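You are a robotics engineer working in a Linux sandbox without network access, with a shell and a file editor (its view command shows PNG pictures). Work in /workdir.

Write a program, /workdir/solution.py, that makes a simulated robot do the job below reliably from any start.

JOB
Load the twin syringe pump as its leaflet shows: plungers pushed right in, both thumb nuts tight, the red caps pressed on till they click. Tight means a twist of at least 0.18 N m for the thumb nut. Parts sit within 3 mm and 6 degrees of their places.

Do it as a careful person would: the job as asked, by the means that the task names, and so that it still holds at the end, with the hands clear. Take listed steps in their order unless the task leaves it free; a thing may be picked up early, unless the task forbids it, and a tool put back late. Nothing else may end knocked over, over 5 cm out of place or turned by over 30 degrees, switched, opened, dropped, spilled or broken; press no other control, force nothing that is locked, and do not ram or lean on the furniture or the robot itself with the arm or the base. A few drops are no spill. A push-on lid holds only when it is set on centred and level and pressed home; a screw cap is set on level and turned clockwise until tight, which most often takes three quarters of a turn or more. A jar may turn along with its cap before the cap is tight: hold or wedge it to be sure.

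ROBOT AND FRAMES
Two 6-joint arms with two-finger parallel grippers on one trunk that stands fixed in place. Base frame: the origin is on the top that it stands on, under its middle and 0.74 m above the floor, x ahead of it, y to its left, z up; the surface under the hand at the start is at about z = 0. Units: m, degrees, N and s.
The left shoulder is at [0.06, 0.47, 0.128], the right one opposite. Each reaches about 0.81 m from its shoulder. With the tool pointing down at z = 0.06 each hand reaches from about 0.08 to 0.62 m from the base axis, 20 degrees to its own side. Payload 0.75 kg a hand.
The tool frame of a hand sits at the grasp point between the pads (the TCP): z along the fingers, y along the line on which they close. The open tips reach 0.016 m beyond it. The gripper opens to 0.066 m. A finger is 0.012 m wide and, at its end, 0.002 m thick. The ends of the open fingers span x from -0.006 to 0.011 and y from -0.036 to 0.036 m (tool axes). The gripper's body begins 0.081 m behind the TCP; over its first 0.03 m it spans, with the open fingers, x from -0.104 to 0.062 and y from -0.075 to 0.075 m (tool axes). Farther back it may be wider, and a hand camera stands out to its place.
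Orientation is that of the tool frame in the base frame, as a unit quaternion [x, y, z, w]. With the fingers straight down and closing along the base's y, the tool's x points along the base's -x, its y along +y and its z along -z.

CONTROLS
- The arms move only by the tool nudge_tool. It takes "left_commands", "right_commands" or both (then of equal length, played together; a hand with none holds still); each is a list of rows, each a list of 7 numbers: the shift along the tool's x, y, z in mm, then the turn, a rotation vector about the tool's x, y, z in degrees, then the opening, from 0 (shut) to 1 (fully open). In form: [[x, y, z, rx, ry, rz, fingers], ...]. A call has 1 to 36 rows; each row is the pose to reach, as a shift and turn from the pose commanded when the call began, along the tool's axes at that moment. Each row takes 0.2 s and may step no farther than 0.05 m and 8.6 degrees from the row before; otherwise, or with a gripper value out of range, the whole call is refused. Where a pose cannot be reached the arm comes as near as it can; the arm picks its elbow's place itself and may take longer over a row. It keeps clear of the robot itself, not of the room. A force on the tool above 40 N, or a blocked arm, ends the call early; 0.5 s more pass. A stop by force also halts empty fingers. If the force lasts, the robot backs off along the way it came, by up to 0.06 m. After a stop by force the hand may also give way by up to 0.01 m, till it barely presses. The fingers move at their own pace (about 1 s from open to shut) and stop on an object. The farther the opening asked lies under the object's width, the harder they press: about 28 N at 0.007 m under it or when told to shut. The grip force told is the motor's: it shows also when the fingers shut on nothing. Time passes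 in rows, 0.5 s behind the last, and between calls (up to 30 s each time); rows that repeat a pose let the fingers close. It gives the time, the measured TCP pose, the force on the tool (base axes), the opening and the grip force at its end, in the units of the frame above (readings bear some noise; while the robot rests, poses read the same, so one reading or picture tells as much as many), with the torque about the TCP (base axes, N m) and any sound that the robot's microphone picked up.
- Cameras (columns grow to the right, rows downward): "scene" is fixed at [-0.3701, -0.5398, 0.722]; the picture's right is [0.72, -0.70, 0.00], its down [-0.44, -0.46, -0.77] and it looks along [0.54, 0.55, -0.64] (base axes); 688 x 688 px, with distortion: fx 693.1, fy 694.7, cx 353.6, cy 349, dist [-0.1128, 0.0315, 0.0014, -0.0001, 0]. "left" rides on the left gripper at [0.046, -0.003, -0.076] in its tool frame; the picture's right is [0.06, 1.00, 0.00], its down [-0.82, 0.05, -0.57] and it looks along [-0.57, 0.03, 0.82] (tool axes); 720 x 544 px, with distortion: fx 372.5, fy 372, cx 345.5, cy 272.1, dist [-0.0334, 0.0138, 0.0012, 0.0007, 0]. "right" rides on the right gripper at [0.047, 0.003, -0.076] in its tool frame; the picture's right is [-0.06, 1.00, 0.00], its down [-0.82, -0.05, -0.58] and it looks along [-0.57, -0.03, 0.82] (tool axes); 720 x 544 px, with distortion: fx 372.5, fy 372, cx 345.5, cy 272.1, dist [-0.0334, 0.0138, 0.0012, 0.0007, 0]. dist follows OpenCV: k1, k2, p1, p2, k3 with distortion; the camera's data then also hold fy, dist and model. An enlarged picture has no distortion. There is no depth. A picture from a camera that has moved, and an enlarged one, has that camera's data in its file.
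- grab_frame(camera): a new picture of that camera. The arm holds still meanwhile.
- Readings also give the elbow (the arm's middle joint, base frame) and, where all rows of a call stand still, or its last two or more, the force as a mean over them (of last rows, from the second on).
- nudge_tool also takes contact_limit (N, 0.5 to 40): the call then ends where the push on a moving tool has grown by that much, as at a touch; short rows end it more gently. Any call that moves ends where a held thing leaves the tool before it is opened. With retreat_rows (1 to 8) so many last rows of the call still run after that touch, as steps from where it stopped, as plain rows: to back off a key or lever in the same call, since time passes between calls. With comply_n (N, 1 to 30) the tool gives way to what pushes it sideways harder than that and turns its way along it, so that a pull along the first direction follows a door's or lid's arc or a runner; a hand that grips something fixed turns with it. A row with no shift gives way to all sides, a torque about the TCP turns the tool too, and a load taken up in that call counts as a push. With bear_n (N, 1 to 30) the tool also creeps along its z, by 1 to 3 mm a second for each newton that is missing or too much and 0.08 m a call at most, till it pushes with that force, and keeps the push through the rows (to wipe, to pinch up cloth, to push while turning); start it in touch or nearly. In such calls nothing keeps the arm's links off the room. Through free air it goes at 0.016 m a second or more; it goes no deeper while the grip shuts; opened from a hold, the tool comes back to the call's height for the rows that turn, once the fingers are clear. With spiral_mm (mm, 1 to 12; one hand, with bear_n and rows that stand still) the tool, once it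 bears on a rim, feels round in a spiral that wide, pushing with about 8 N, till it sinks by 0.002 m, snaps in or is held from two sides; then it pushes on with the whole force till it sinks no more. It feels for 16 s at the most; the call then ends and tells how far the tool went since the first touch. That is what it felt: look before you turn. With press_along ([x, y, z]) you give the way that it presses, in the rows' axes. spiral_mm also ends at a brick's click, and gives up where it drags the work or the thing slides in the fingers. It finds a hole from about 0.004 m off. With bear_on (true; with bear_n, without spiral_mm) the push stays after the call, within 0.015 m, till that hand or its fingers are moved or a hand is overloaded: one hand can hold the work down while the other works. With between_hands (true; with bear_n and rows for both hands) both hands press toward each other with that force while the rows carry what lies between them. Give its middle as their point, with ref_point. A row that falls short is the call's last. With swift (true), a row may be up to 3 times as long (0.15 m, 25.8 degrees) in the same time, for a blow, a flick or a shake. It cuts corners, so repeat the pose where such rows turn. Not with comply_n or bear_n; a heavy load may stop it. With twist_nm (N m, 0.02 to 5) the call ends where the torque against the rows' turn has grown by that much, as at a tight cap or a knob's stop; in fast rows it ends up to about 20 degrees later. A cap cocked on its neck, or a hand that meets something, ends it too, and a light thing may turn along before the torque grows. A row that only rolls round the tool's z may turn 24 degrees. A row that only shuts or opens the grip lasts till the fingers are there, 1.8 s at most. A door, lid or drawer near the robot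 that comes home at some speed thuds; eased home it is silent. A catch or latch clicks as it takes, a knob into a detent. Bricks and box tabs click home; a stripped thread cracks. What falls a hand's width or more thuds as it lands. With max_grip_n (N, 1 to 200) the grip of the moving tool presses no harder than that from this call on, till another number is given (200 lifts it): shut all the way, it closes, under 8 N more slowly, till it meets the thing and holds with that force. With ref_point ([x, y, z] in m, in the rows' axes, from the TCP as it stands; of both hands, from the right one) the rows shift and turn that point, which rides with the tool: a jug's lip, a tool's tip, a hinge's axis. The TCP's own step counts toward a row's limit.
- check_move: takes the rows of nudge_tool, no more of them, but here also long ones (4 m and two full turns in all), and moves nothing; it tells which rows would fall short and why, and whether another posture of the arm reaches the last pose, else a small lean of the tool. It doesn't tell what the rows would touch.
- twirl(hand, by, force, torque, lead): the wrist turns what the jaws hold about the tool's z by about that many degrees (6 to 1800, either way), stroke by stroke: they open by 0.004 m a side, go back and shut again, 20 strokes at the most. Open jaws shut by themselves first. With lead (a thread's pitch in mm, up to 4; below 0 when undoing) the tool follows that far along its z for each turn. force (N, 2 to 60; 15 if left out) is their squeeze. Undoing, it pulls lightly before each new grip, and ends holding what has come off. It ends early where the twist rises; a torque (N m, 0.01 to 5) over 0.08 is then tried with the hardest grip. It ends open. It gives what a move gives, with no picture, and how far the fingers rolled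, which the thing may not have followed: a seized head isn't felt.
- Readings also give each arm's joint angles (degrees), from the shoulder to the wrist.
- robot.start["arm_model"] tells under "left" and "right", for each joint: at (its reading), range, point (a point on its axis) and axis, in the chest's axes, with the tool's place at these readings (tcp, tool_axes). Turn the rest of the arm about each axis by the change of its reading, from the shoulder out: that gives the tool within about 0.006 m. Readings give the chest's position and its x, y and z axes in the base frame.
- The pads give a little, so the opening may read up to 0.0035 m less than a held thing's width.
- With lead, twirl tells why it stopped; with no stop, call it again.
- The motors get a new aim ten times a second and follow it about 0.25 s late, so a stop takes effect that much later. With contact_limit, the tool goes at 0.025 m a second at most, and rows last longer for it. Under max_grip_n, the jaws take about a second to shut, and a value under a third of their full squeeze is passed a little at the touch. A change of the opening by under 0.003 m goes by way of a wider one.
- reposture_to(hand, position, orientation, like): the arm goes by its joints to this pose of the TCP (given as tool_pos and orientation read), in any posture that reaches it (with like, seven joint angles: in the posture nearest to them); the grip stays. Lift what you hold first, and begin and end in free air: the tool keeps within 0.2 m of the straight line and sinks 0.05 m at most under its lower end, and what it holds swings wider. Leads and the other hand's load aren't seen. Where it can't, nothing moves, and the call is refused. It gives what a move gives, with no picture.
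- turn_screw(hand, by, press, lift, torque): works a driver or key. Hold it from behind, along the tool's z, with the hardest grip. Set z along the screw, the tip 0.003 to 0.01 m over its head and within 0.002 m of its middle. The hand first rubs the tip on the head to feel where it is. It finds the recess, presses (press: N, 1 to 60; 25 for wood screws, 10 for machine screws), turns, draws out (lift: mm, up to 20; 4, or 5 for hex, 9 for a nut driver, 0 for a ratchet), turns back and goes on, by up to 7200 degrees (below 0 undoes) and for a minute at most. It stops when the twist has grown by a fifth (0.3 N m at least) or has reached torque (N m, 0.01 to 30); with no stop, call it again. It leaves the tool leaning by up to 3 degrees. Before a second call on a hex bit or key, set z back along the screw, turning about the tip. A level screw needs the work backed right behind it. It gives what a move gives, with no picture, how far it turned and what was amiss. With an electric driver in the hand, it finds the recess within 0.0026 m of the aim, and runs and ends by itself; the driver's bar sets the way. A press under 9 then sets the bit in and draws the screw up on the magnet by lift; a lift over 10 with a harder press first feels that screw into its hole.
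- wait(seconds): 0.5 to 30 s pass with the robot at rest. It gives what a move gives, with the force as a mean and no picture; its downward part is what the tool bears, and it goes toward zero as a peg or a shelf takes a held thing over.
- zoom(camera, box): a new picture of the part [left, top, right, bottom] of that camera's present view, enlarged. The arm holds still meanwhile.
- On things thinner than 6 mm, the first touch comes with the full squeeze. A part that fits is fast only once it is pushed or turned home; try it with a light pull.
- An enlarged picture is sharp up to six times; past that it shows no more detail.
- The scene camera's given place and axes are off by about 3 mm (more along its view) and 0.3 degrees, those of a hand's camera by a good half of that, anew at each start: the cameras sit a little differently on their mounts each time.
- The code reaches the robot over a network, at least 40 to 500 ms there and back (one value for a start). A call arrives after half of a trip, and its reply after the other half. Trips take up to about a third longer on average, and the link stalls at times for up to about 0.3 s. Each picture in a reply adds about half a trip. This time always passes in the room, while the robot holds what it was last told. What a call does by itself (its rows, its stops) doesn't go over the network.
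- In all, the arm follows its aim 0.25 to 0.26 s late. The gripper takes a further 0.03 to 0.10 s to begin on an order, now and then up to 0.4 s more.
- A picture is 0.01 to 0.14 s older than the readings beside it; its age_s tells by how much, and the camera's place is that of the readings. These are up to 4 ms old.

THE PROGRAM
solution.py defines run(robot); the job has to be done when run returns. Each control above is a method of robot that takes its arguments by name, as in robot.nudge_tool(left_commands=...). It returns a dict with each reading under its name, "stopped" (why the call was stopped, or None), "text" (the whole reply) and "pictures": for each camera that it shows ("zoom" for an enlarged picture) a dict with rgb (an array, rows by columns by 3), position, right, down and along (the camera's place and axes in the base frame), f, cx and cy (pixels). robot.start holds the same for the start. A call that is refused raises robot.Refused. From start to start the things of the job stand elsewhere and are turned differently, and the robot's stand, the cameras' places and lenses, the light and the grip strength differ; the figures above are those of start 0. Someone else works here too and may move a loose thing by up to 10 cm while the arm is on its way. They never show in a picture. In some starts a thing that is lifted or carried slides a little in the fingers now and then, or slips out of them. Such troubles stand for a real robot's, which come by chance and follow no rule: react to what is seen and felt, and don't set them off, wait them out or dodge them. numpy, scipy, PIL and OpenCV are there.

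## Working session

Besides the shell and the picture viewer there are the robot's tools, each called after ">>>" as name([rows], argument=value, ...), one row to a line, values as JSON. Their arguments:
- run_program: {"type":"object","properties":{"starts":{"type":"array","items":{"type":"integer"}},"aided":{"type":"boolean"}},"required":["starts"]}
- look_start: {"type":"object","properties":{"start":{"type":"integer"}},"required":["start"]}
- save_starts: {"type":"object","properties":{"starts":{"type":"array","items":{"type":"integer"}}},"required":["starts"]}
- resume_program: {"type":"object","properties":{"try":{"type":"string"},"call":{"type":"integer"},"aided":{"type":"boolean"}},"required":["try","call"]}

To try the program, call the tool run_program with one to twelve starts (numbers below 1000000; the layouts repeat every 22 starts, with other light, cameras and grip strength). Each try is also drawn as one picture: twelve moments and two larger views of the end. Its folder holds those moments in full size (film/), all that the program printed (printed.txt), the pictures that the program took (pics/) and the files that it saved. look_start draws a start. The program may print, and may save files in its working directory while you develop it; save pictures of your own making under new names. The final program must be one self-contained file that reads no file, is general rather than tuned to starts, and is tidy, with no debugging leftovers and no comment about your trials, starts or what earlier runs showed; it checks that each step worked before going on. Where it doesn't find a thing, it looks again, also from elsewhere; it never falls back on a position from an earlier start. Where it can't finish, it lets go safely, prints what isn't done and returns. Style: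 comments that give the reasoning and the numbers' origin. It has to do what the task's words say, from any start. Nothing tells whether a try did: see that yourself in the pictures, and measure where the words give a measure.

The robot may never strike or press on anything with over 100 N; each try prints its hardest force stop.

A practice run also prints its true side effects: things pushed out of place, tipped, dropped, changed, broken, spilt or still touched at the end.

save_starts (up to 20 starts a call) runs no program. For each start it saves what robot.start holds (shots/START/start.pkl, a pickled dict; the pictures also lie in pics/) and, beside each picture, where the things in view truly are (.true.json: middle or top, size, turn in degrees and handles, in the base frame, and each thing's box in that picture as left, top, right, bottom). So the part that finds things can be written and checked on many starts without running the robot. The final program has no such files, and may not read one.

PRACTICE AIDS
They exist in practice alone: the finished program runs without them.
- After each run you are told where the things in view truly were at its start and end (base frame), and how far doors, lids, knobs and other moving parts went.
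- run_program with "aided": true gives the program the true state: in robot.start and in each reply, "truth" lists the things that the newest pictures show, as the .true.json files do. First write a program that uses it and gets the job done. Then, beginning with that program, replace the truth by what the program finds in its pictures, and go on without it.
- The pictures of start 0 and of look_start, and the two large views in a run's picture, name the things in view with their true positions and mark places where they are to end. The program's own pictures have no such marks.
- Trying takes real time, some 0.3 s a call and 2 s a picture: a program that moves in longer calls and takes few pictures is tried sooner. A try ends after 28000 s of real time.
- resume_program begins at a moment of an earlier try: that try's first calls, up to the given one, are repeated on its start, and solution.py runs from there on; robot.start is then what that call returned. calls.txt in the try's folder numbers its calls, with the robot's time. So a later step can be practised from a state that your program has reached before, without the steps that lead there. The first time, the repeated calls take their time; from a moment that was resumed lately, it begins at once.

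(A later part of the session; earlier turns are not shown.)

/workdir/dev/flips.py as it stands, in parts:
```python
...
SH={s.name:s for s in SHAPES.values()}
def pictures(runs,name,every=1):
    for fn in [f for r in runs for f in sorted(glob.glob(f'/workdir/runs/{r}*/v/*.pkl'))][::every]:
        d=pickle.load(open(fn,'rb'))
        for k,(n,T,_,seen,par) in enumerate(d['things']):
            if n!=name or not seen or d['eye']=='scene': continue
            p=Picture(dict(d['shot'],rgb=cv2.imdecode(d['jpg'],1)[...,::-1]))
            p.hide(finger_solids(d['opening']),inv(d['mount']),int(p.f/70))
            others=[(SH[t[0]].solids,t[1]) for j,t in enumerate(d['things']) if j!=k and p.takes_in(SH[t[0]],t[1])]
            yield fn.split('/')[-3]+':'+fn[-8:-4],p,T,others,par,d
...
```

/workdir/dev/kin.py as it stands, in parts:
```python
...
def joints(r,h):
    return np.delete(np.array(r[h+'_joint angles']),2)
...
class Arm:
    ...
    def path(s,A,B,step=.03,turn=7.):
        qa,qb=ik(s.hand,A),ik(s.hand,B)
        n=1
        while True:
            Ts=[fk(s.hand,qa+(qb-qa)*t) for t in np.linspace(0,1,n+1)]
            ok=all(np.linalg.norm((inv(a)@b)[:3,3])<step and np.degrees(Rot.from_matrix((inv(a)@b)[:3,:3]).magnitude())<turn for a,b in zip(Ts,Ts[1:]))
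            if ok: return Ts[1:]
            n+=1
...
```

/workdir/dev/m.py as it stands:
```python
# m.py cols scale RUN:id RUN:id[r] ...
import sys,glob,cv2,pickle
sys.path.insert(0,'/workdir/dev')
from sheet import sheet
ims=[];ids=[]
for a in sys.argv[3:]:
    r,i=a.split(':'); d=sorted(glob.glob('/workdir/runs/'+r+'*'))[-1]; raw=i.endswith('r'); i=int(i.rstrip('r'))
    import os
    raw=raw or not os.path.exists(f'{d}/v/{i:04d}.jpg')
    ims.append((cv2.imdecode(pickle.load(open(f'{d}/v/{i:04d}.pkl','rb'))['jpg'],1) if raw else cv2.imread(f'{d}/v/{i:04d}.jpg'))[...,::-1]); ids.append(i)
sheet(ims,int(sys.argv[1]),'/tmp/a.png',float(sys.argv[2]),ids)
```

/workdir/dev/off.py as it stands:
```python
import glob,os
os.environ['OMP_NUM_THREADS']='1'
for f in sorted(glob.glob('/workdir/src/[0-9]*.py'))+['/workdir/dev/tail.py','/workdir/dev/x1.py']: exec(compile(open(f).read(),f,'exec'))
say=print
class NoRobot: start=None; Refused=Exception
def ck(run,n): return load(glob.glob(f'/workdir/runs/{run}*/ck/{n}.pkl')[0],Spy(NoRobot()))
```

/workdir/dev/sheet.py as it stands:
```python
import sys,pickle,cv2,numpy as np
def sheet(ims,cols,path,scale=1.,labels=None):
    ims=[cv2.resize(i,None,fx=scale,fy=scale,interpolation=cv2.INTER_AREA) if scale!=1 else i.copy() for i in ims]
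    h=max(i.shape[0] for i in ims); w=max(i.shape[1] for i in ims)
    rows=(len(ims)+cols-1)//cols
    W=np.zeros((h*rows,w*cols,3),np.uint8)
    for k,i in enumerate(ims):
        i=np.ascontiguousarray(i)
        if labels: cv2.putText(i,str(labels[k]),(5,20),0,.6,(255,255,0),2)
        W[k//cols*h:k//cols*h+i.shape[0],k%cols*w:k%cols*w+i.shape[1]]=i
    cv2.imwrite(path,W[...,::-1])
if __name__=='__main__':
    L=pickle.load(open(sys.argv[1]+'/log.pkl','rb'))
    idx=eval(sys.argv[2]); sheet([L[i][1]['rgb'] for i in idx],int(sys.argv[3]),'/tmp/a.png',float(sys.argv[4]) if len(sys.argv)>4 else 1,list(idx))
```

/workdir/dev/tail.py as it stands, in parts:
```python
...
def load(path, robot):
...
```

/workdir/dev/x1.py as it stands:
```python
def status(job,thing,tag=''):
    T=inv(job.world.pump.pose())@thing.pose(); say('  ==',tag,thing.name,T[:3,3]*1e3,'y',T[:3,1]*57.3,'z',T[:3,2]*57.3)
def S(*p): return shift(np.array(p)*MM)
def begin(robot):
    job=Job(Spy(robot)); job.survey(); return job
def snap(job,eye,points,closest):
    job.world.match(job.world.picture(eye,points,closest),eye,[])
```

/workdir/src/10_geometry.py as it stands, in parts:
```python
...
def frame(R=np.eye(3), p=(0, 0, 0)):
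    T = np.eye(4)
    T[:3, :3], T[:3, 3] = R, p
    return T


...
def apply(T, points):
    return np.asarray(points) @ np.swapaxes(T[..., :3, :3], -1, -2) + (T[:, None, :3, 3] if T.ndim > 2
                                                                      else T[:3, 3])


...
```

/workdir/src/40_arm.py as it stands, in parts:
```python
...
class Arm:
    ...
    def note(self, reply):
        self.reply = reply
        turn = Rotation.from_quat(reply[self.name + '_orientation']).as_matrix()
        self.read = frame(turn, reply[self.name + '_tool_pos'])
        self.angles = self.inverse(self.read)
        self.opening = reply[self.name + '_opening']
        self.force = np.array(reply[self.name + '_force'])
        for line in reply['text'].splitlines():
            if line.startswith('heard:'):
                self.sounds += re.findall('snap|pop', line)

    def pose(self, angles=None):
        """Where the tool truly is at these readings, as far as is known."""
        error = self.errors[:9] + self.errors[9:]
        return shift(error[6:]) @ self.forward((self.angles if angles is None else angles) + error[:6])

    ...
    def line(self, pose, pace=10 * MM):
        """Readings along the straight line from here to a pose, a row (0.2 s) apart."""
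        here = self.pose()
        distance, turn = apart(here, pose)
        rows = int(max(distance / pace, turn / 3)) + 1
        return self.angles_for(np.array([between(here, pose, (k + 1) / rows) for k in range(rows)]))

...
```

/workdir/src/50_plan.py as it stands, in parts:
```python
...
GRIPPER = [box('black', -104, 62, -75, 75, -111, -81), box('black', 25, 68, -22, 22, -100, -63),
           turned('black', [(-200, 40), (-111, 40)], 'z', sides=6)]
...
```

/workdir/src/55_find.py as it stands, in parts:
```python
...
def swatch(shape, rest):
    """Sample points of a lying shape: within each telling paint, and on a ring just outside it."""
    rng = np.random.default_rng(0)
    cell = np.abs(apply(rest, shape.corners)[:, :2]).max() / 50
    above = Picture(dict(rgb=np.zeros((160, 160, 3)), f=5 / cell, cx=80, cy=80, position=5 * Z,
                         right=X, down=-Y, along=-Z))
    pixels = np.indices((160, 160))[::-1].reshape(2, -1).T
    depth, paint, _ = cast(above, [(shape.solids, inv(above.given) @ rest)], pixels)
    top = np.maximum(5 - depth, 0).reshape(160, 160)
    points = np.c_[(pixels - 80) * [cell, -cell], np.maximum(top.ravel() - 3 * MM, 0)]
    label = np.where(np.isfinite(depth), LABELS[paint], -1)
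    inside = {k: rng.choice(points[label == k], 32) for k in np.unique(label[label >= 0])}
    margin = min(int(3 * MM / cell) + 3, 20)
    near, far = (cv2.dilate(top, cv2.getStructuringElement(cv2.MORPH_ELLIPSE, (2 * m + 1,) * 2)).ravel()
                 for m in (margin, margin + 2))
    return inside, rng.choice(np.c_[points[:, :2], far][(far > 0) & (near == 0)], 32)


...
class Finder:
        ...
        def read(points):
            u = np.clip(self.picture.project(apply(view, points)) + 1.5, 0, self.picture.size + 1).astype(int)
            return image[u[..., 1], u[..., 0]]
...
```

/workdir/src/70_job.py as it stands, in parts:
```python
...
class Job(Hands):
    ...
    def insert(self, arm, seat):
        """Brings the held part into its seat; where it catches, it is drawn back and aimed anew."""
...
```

```bash
cd /workdir && sed -n '/^\[111\] CHECK/,/^\[150\]/p' runs/035_start1/log.txt | cut -c1-190 | head -30;  grep -A22 -E '^--- (13[0-6]) ' runs/035_start1/replies.txt | grep -E '^---|right_(force|tool_pos|opening)' | cut -c1-100 | tr '\n' ' ' | sed 's/---/\n/g'; echo; sed -n '/^\[407\] CHECK/,/^\[440\]/p' runs/035_start5/log.txt | cut -c1-220 | head -24; python dev/m.py 3 0.75 035_start5:418 035_start5:420 035_start5:422 035_start5:423 035_start5:424 2>&1 | tail -1; ls runs/035_start5/v | grep -E '^04[12]' | tr '\n' ' '
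```

```text
[111] CHECKPOINT seat 2 clamp bar
[111] plan clamp bar cost 5.1 right grip 3 gape 0.017 lay [0] [ 104.5 -117.6   23.8]
[115] look right board 0.88/16 clamp 0.96/116 cam [ 0.2 -0.1 -0.9  0.2  0.1  0.1] 0.1s
[117] look right board 0.89/25 clamp 0.96/147 cam [ 0.  -0.   0.2  0.   0.  -0. ] 0.1s
[120] look right board 0.88/27 clamp 0.98/154 cam [-0.2  0.2  0.1 -0.  -0.1 -0. ] 0.1s
[126] look right board 0.89/22 clamp 0.95/120 cam [ 0.3 -0.1  0.4  0.1  0.1  0. ] 0.7s
[126] held [-3.7  0.3 20.4] 0.0149 32.8
[128] look right pump 0.92/47 board 0.88/205 clamp 0.91/132 cam [-0.4  0.4  1.   0.1  0.6  0.2] 0.1s
[131]    push left 17.1 borne -0.4 [ 1.  -1.8  0. ] [-0.1 -0.3  0.1] F [ 1.2 -1.   3.1]
[132]    push left 13.6 borne -0.9 [ 0.8 -1.1  0. ] [-0.  -0.4  0. ] F [1.7 0.3 4.2]
[133]    push left 10.7 borne -0.5 [ 0.9 -0.8  0. ] [-0.1 -0.4  0.1] F [1.5 0.7 5. ]
[134]    push left 8.9 borne 1.8 [0.6 0.1 0. ] [-0.   0.3 -0.2] F [-1.2 -7.2 31.1]
[135] STOPPED nudge_tool stopped in row 3 (right hand): the force on the tool passed its limit at 47 N (the readings are from after the stop); the commanded pose is now the measured one
[138] look right pump 0.89/48 board 0.85/230 clamp 0.96/121 cam [0.8 0.8 0.3 0.1 0.1 0.1] 0.1s
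[138] plan clamp bar cost 1.0 left grip 6 gape 0.017 lay [0] False
[143] look left board 0.77/420 clamp 0.94/109 cam [-0.3 -0.4  0.9  0.   0.1  0. ] 0.2s
[149] look left board 0.77/376 clamp 0.97/127 cam [ 0.7  0.3  0.1  0.2 -0.1 -0.1] 0.2s
[156] look left board 0.75/341 clamp 0.96/146 cam [ 0.2  0.2 -0.3  0.1  0.   0. ] 0.2s
[162] look left board 0.77/301 clamp 0.93/115 cam [-0.2 -0.2  0.3 -0.1  0.  -0. ] 0.2s
[162] held [ 2.1  0.1 17. ] 0.0148 33.3
[165] look left pump 0.87/342 board 0.89/80 clamp 0.95/85 cam [-0.6 -0.6 -0.4 -0.1 -0.1 -0. ] 0.3s
[165] align [-1.1 -0.  -0.1] [ 0.4 -0.2 -0.3]
[166] look left pump 0.87/346 board 0.91/82 clamp 0.94/85 cam [-0.1 -0.1  0.  -0.   0.  -0. ] 0.3s
[166] align [-1.1 -0.1 -2.2] [ 0.4 -0.3 -0.3]
[168] look left pump 0.84/358 board 0.82/21 clamp 0.95/86 cam [-0.2 -0.1 -0.1  0.   0.1  0. ] 0.3s
[168] align [-0.3 -0.8 -0. ] [-0.2  0.2 -0.2]
[169]    push left 22.2 borne 0.2 [ 0.  -2.1  0. ] [ 0.1 -0.1  0.1] F [-0.1 -0.9  3.4]
[170]    push left 18.7 borne -0.6 [ 0.1 -2.8  0. ] [0.1 0.  0.2] F [ 0.6 -0.7  3.9]
[171]    push left 14.2 borne -1.0 [-0.3 -1.5  0. ] [-0.  -0.1 -0.1] F [ 0.7 -1.4  2.7]
[172]    push left 7.9 borne -0.7 [ 0.  -2.1  0. ] [ 0.1 -0.1  0.1] F [ 0.1 -0.2  3. ]

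 130 nudge_tool {} right_tool_pos: [0.1058, -0.1278, 0.0541] right_force: [0.4, 2.6, 5.3] right_opening: 0.0147 
 131 nudge_tool {} right_tool_pos: [0.1069, -0.129, 0.0504] right_force: [1.2, -1.0, 3.1] right_opening: 0.0147 
 132 nudge_tool {} right_tool_pos: [0.1068, -0.1283, 0.0469] right_force: [1.7, 0.3, 4.2] right_opening: 0.0147 
 133 nudge_tool {} right_tool_pos: [0.1069, -0.128, 0.044] right_force: [1.5, 0.7, 5.0] right_opening: 0.0147 
 134 nudge_tool {} right_tool_pos: [0.1066, -0.1273, 0.0421] right_force: [-1.2, -7.2, 31.1] right_opening: 0.0147 
 135 nudge_tool {} right_tool_pos: [0.1063, -0.1276, 0.0427] right_force: [-1.5, -0.5, 3.6] right_opening: 0.0147 
 136 nudge_tool {'max_grip_n': 200} right_tool_pos: [0.1058, -0.1274, 0.0429] right_force: [-1.3, 0.2, 2.2] right_opening: 0.026 
[407] CHECKPOINT seat 5 plunger
[407] plan plunger cost 4.1 left grip 4 gape 0.017 lay [0] False
[410] look left pump 0.34/24 board 0.86/252 plung 0.88/145 | board 0.86/261 plung 0.87/146 cam [ 0.6  0.1  0.1 -0.  -0.1  0.3] 0.9s
[413] look left pump 0.48/23 board 0.84/208 plung 0.88/173 | board 0.84/212 plung 0.87/175 cam [ 0.5  0.   0.2 -0.  -0.1 -0. ] 0.7s
[418] look left pump 0.67/20 board 0.83/175 plung 0.86/194 cam [ 0.3 -0.3 -0.1 -0.1 -0.1 -0.1] 0.1s
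[422] look left pump 0.25/19 board 0.86/152 plung 0.75/155 | board 0.86/152 plung 0.75/158 cam [ 0.5 -0.1 -0.3  0.  -0.1  0.1] 1.0s
[422] held [22.3  0.1 10.9] 0.012 33.0
[425] look left pump 0.49/74 board 0.91/327 barre 0.84/12 plung 0.86/102 | board 0.90/329 barre 0.62/13 plung 0.86/102 cam [-0.8 -0.1 -0.2 -0.   0.   0.2] 1.4s
[426] TROUBLE the picture does not show the plunger and the pump as expected
[426] CHECKPOINT seat 5 plunger
[428] look left pump 0.69/18 board 0.84/153 plung 0.76/156 cam [ 0.9  0.1 -0.1  0.5 -0.4  0.1] 0.1s
[431]    push left 13.7 borne -1.1 [ 0.  -0.5  0. ] [0.  0.2 0.1] F [ 1.4 -1.9  3.3]
[432]    push left 11.0 borne -0.8 [-0.2 -0.7  0. ] [0.  0.2 0.1] F [ 0.6 -1.7  3.8]
[433]    push left 8.1 borne -0.2 [ 1.2 -0.6  0. ] [0.3 0.4 0.1] F [ 1.8 -4.5  4.2]
[434]    push left 7.8 borne 4.4 [ 1.3 -1.5  0. ] [0.3 0.5 0.1] F [ 0.8 -1.7 11.6]
[435]    push left 6.9 borne 5.0 [ 1.5 -2.3  0. ] [0.4 0.9 0.1] F [ 0.8 -1.4 10.3]
[436]    push left 5.0 borne 4.7 [ 1.4 -3.7  0. ] [0.5 1.2 0.1] F [ 1.  -2.1  9.3]
[437]    push left 3.1 borne 4.6 [ 1.3 -4.4  0. ] [0.6 1.3 0.1] F [ 0.6 -0.9  8.8]
[438]    push left 2.8 borne 5.8 [ 1.3 -4.6  0. ] [0.6 1.4 0.1] F [ 0.7  0.2 11.4]
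[439]    push left 2.4 borne 6.2 [ 1.3 -4.9  0. ] [0.6 1.5 0.2] F [ 2.2 -4.9 11.1]
[445] look scene pump 0.64/167 board 0.90/298 cam [-1.  -0.2  0.7 -0.   0.1  0. ] 0.2s
[448] look right pump 0.82/138 board 0.89/461 cam [-2.  -0.2  0.1  0.   0.4  0.4] 0.3s
[448] look right plung 0.92/86 cam [-0.1 -0.1 -0.1  0.  -0.   0. ] 0.1s
[448] plan plunger cost 3.7 left grip 4 gape 0.017 lay [0] False
FileNotFoundError: [Errno 2] No such file or directory: '/workdir/runs/035_start5/v/0420.pkl'
0410.jpg 0410.pkl 0413.jpg 0413.pkl 0418.jpg 0418.pkl 0422.jpg 0422.pkl 0425.jpg 0425.pkl 0428.jpg 0428.pkl 
```

```bash
cd /workdir && python dev/m.py 2 1.0 035_start5:425 035_start5:425r 035_start1:128 035_start1:138; cat > /tmp/t2.py <<'E'
exec(open('/workdir/dev/off.py').read())
f=open('/workdir/runs/035_start1/joints.pkl','rb'); a=ck('035_start1',111).world.right
while True:
    try: d=pickle.load(f)
    except EOFError: break
    if 128<d['call']<137: print(d['call'],'q',np.round(d['q'],1).tolist(),'lag',np.round(d['aims'][-1]-d['q'],2).tolist(),'tau',np.round(d['tau'],2).tolist())
E
python /tmp/t2.py;  grep -A22 -E '^--- (13[3-5]) ' runs/035_start1/replies.txt | grep -E '^---|right_(force|ft_t|joint|elbow)' | cut -c1-100 | tr '\n' ' ' | sed 's/---/\n/g'
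```

```text
129 q [73.5, -7.4, 154.0, 143.2, 25.5, 23.0] lag [0.57, -0.35, 0.22, -0.05, 0.51, 1.01] tau [0.37, 1.46, 1.55, -0.2, -0.47, 0.01]
130 q [73.6, -3.4, 155.0, 147.6, 29.6, 18.0] lag [0.71, -0.15, 0.07, 0.27, 0.31, 1.08] tau [0.03, 1.83, 2.4, -0.22, -0.92, -0.03]
131 q [73.4, -2.8, 155.1, 148.1, 29.7, 17.7] lag [0.98, 0.04, 0.07, 0.79, 0.83, 0.62] tau [0.46, 0.97, 0.65, -0.15, -0.25, 0.02]
132 q [73.5, -1.7, 155.0, 149.0, 30.5, 16.6] lag [0.92, -0.18, 0.2, 0.71, 0.81, 0.76] tau [0.56, 1.29, 1.31, -0.24, -0.39, -0.01]
133 q [73.5, -0.9, 155.1, 149.9, 31.4, 15.6] lag [0.9, 0.19, 0.29, 0.96, 1.19, 0.35] tau [0.52, 1.65, 1.71, -0.29, -0.63, -0.03]
134 q [73.5, 0.1, 155.3, 151.1, 33.0, 14.1] lag [0.9, 0.94, 0.25, 1.25, 1.23, 0.2] tau [0.01, 4.68, 0.68, 0.13, 1.07, -0.25]
135 q [73.4, 0.1, 155.5, 151.1, 33.4, 14.0] lag [0.97, 2.21, 0.18, 2.13, 1.6, -0.86] tau [-0.47, -0.12, -0.61, 0.25, 0.71, -0.01]
136 q [73.5, 0.0, 155.5, 151.1, 33.4, 14.0] lag [-0.09, 0.04, 0.03, 0.06, 0.07, 0.02] tau [-0.38, 0.29, 0.11, 0.11, 0.06, 0.02]

 133 nudge_tool {} right_force: [1.5, 0.7, 5.0] right_ft_torque: [-0.15, 0.01, -0.04] right_joint angles: [73.6, -0.6, 0.0, 155.0, 150.2, 31.6, 15.3] right_elbow: [0.0785, -0.4165, 0.4297] 
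 134 nudge_tool {} right_force: [-1.2, -7.2, 31.1] right_ft_torque: [-5.49, 0.08, -0.08] right_joint angles: [73.6, 0.3, 0.0, 155.2, 151.3, 33.1, 13.9] right_elbow: [0.0786, -0.4105, 0.4271] 
 135 nudge_tool {} right_force: [-1.5, -0.5, 3.6] right_ft_torque: [-1.34, -0.05, -0.02] right_joint angles: [73.5, 0.2, 0.0, 155.3, 151.4, 33.3, 13.8] right_elbow: [0.0786, -0.4105, 0.4271] 
```

View /tmp/a.png

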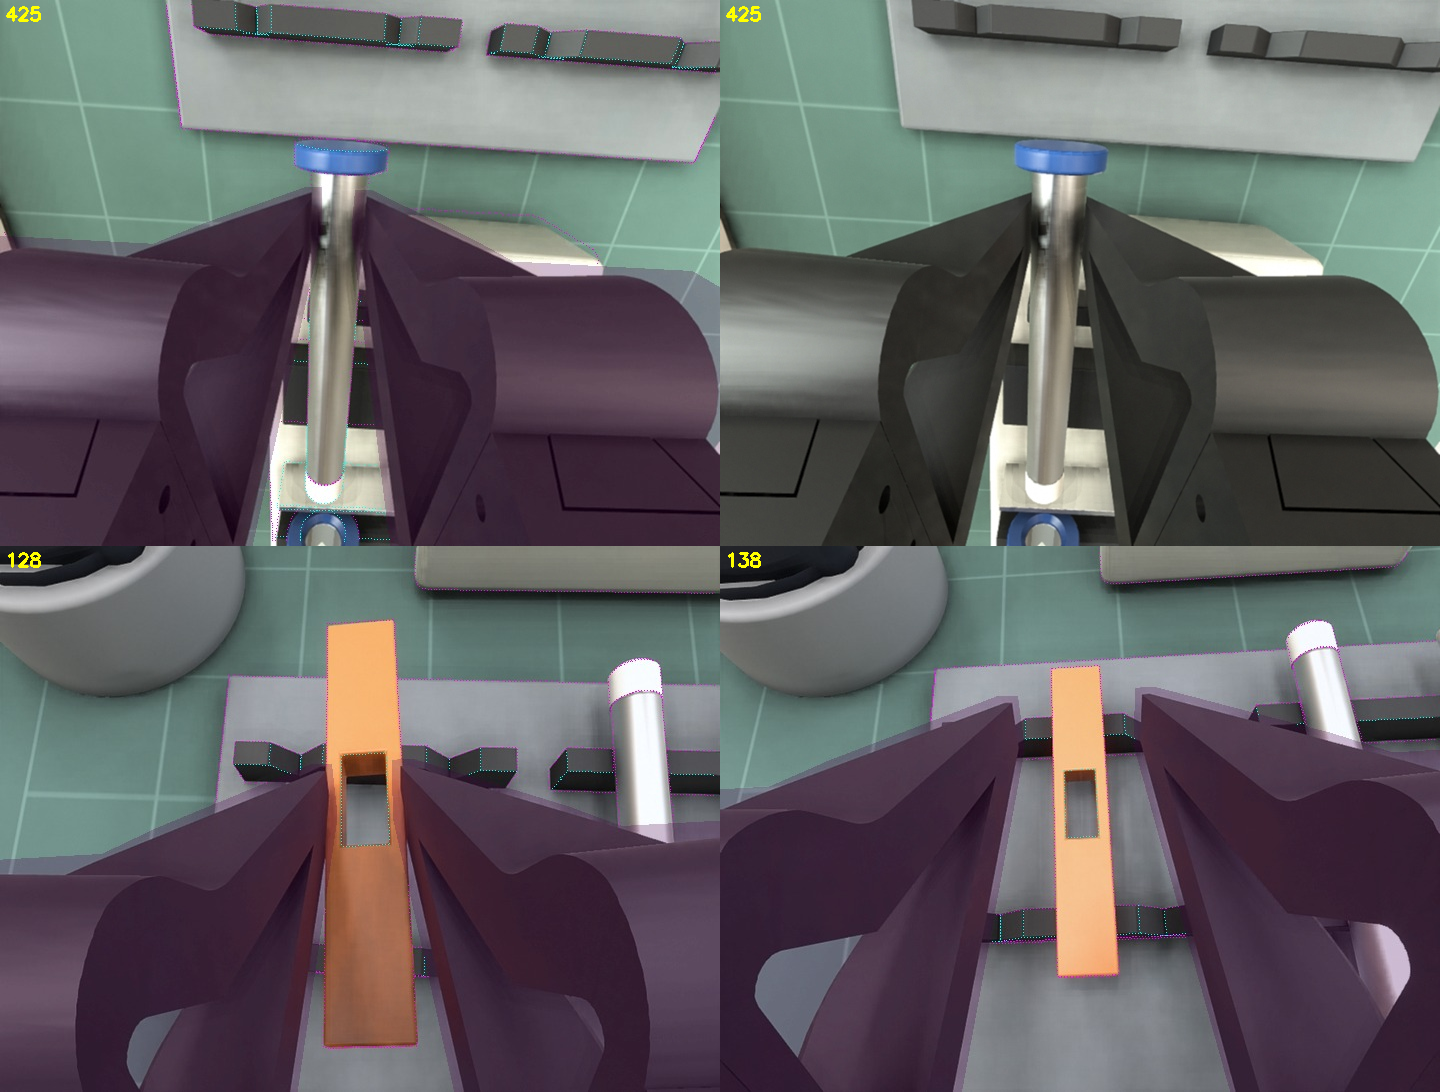

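```bash
cd /workdir && cat > /tmp/t2.py <<'E'
exec(open('/workdir/dev/off.py').read())
ims=[]
for s in range(11):
    st=pickle.load(open(f'/workdir/shots/{s}/start.pkl','rb')); c=st['pictures']['scene']
    K=np.array([[c['f'],0,c['cx']],[0,c['fy'],c['cy']],[0,0,1]]); R=np.array([c['right'],c['down'],c['along']])
    for n in ('left','right'):
        T=frame(Rotation.from_quat(st[n+'_orientation']).as_matrix(),st[n+'_tool_pos'])
        pr=lambda P: cv2.projectPoints((apply(T,P)-c['position'])@R.T,np.zeros(3),np.zeros(3),K,np.array(c['dist']))[0][:,0]
        u=pr(np.array([[0,0,-.1]]))[0]
        if not np.all((u>60)&(u<np.array(c['rgb'].shape[1::-1])-60)): continue
        k=3; im=cv2.resize(np.pad(c['rgb'],((110,110),(110,110),(0,0)))[int(u[1]):int(u[1])+220,int(u[0]):int(u[0])+220],None,fx=k,fy=k,interpolation=cv2.INTER_CUBIC)
        im=(255*(im/255.)**.6).astype(np.uint8)
        for so in GRIPPER:
            q=((pr(so.corners)-u.astype(int)+110)*k).astype(int)
            for a,b in so.edges: cv2.line(im,tuple(q[a]),tuple(q[b]),(255,0,0),1)
        cv2.putText(im,f'{s} {n}',(5,20),0,.7,(255,255,0),2); ims.append(im); print(s,n,np.round(c['position'],2))
sys.path.insert(0,'/workdir/dev')
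from sheet import sheet
sheet(ims[:9],3,'/tmp/a.png',0.8)
a=ck('035_start1',111).world.right; T=a.pose(np.array([73.5, 0.1, 155.3, 151.1, 33.0, 14.1])); print(T*[1,1,1,1e3]*[57.3,57.3,57.3,1]); print(apply(T,GRIPPER[0].corners)*1e3)
E
python /tmp/t2.py
```

```text
1 left [-0.1 -0.1  1.1]
1 right [-0.1 -0.1  1.1]
2 left [-0.1 -0.1  1.1]
2 right [-0.1 -0.1  1.1]
3 left [-0.2 -0.2  1.4]
3 right [-0.2 -0.2  1.4]
4 left [-0.3 -0.6  0.8]
4 right [-0.3 -0.6  0.8]
5 left [-0.2 -0.2  1.3]
5 right [-0.2 -0.2  1.3]
6 left [-0.5 -0.8  1. ]
6 right [-0.5 -0.8  1. ]
7 left [-0.1 -0.2  1. ]
7 right [-0.1 -0.2  1. ]
8 left [-0.1 -0.1  1.1]
8 right [-0.1 -0.1  1.1]
9 left [-0.2 -0.3  1.4]
9 right [-0.2 -0.3  1.4]
[[  -0.6   57.3   -1.5  104.6]
 [  32.5    1.6   47.1 -131. ]
 [  47.2   -0.3  -32.5   42.9]
 [   0.     0.     0.  1000. ]]
[[  33.7 -283.4   20.8]
 [  31.9 -189.2  157.4]
 [ 181.8 -185.1  156.6]
 [ 183.7 -279.3   19.9]
 [  32.9 -258.7    3.7]
 [  31.1 -164.5  140.4]
 [ 181.  -160.4  139.5]
 [ 182.9 -254.6    2.9]]
```

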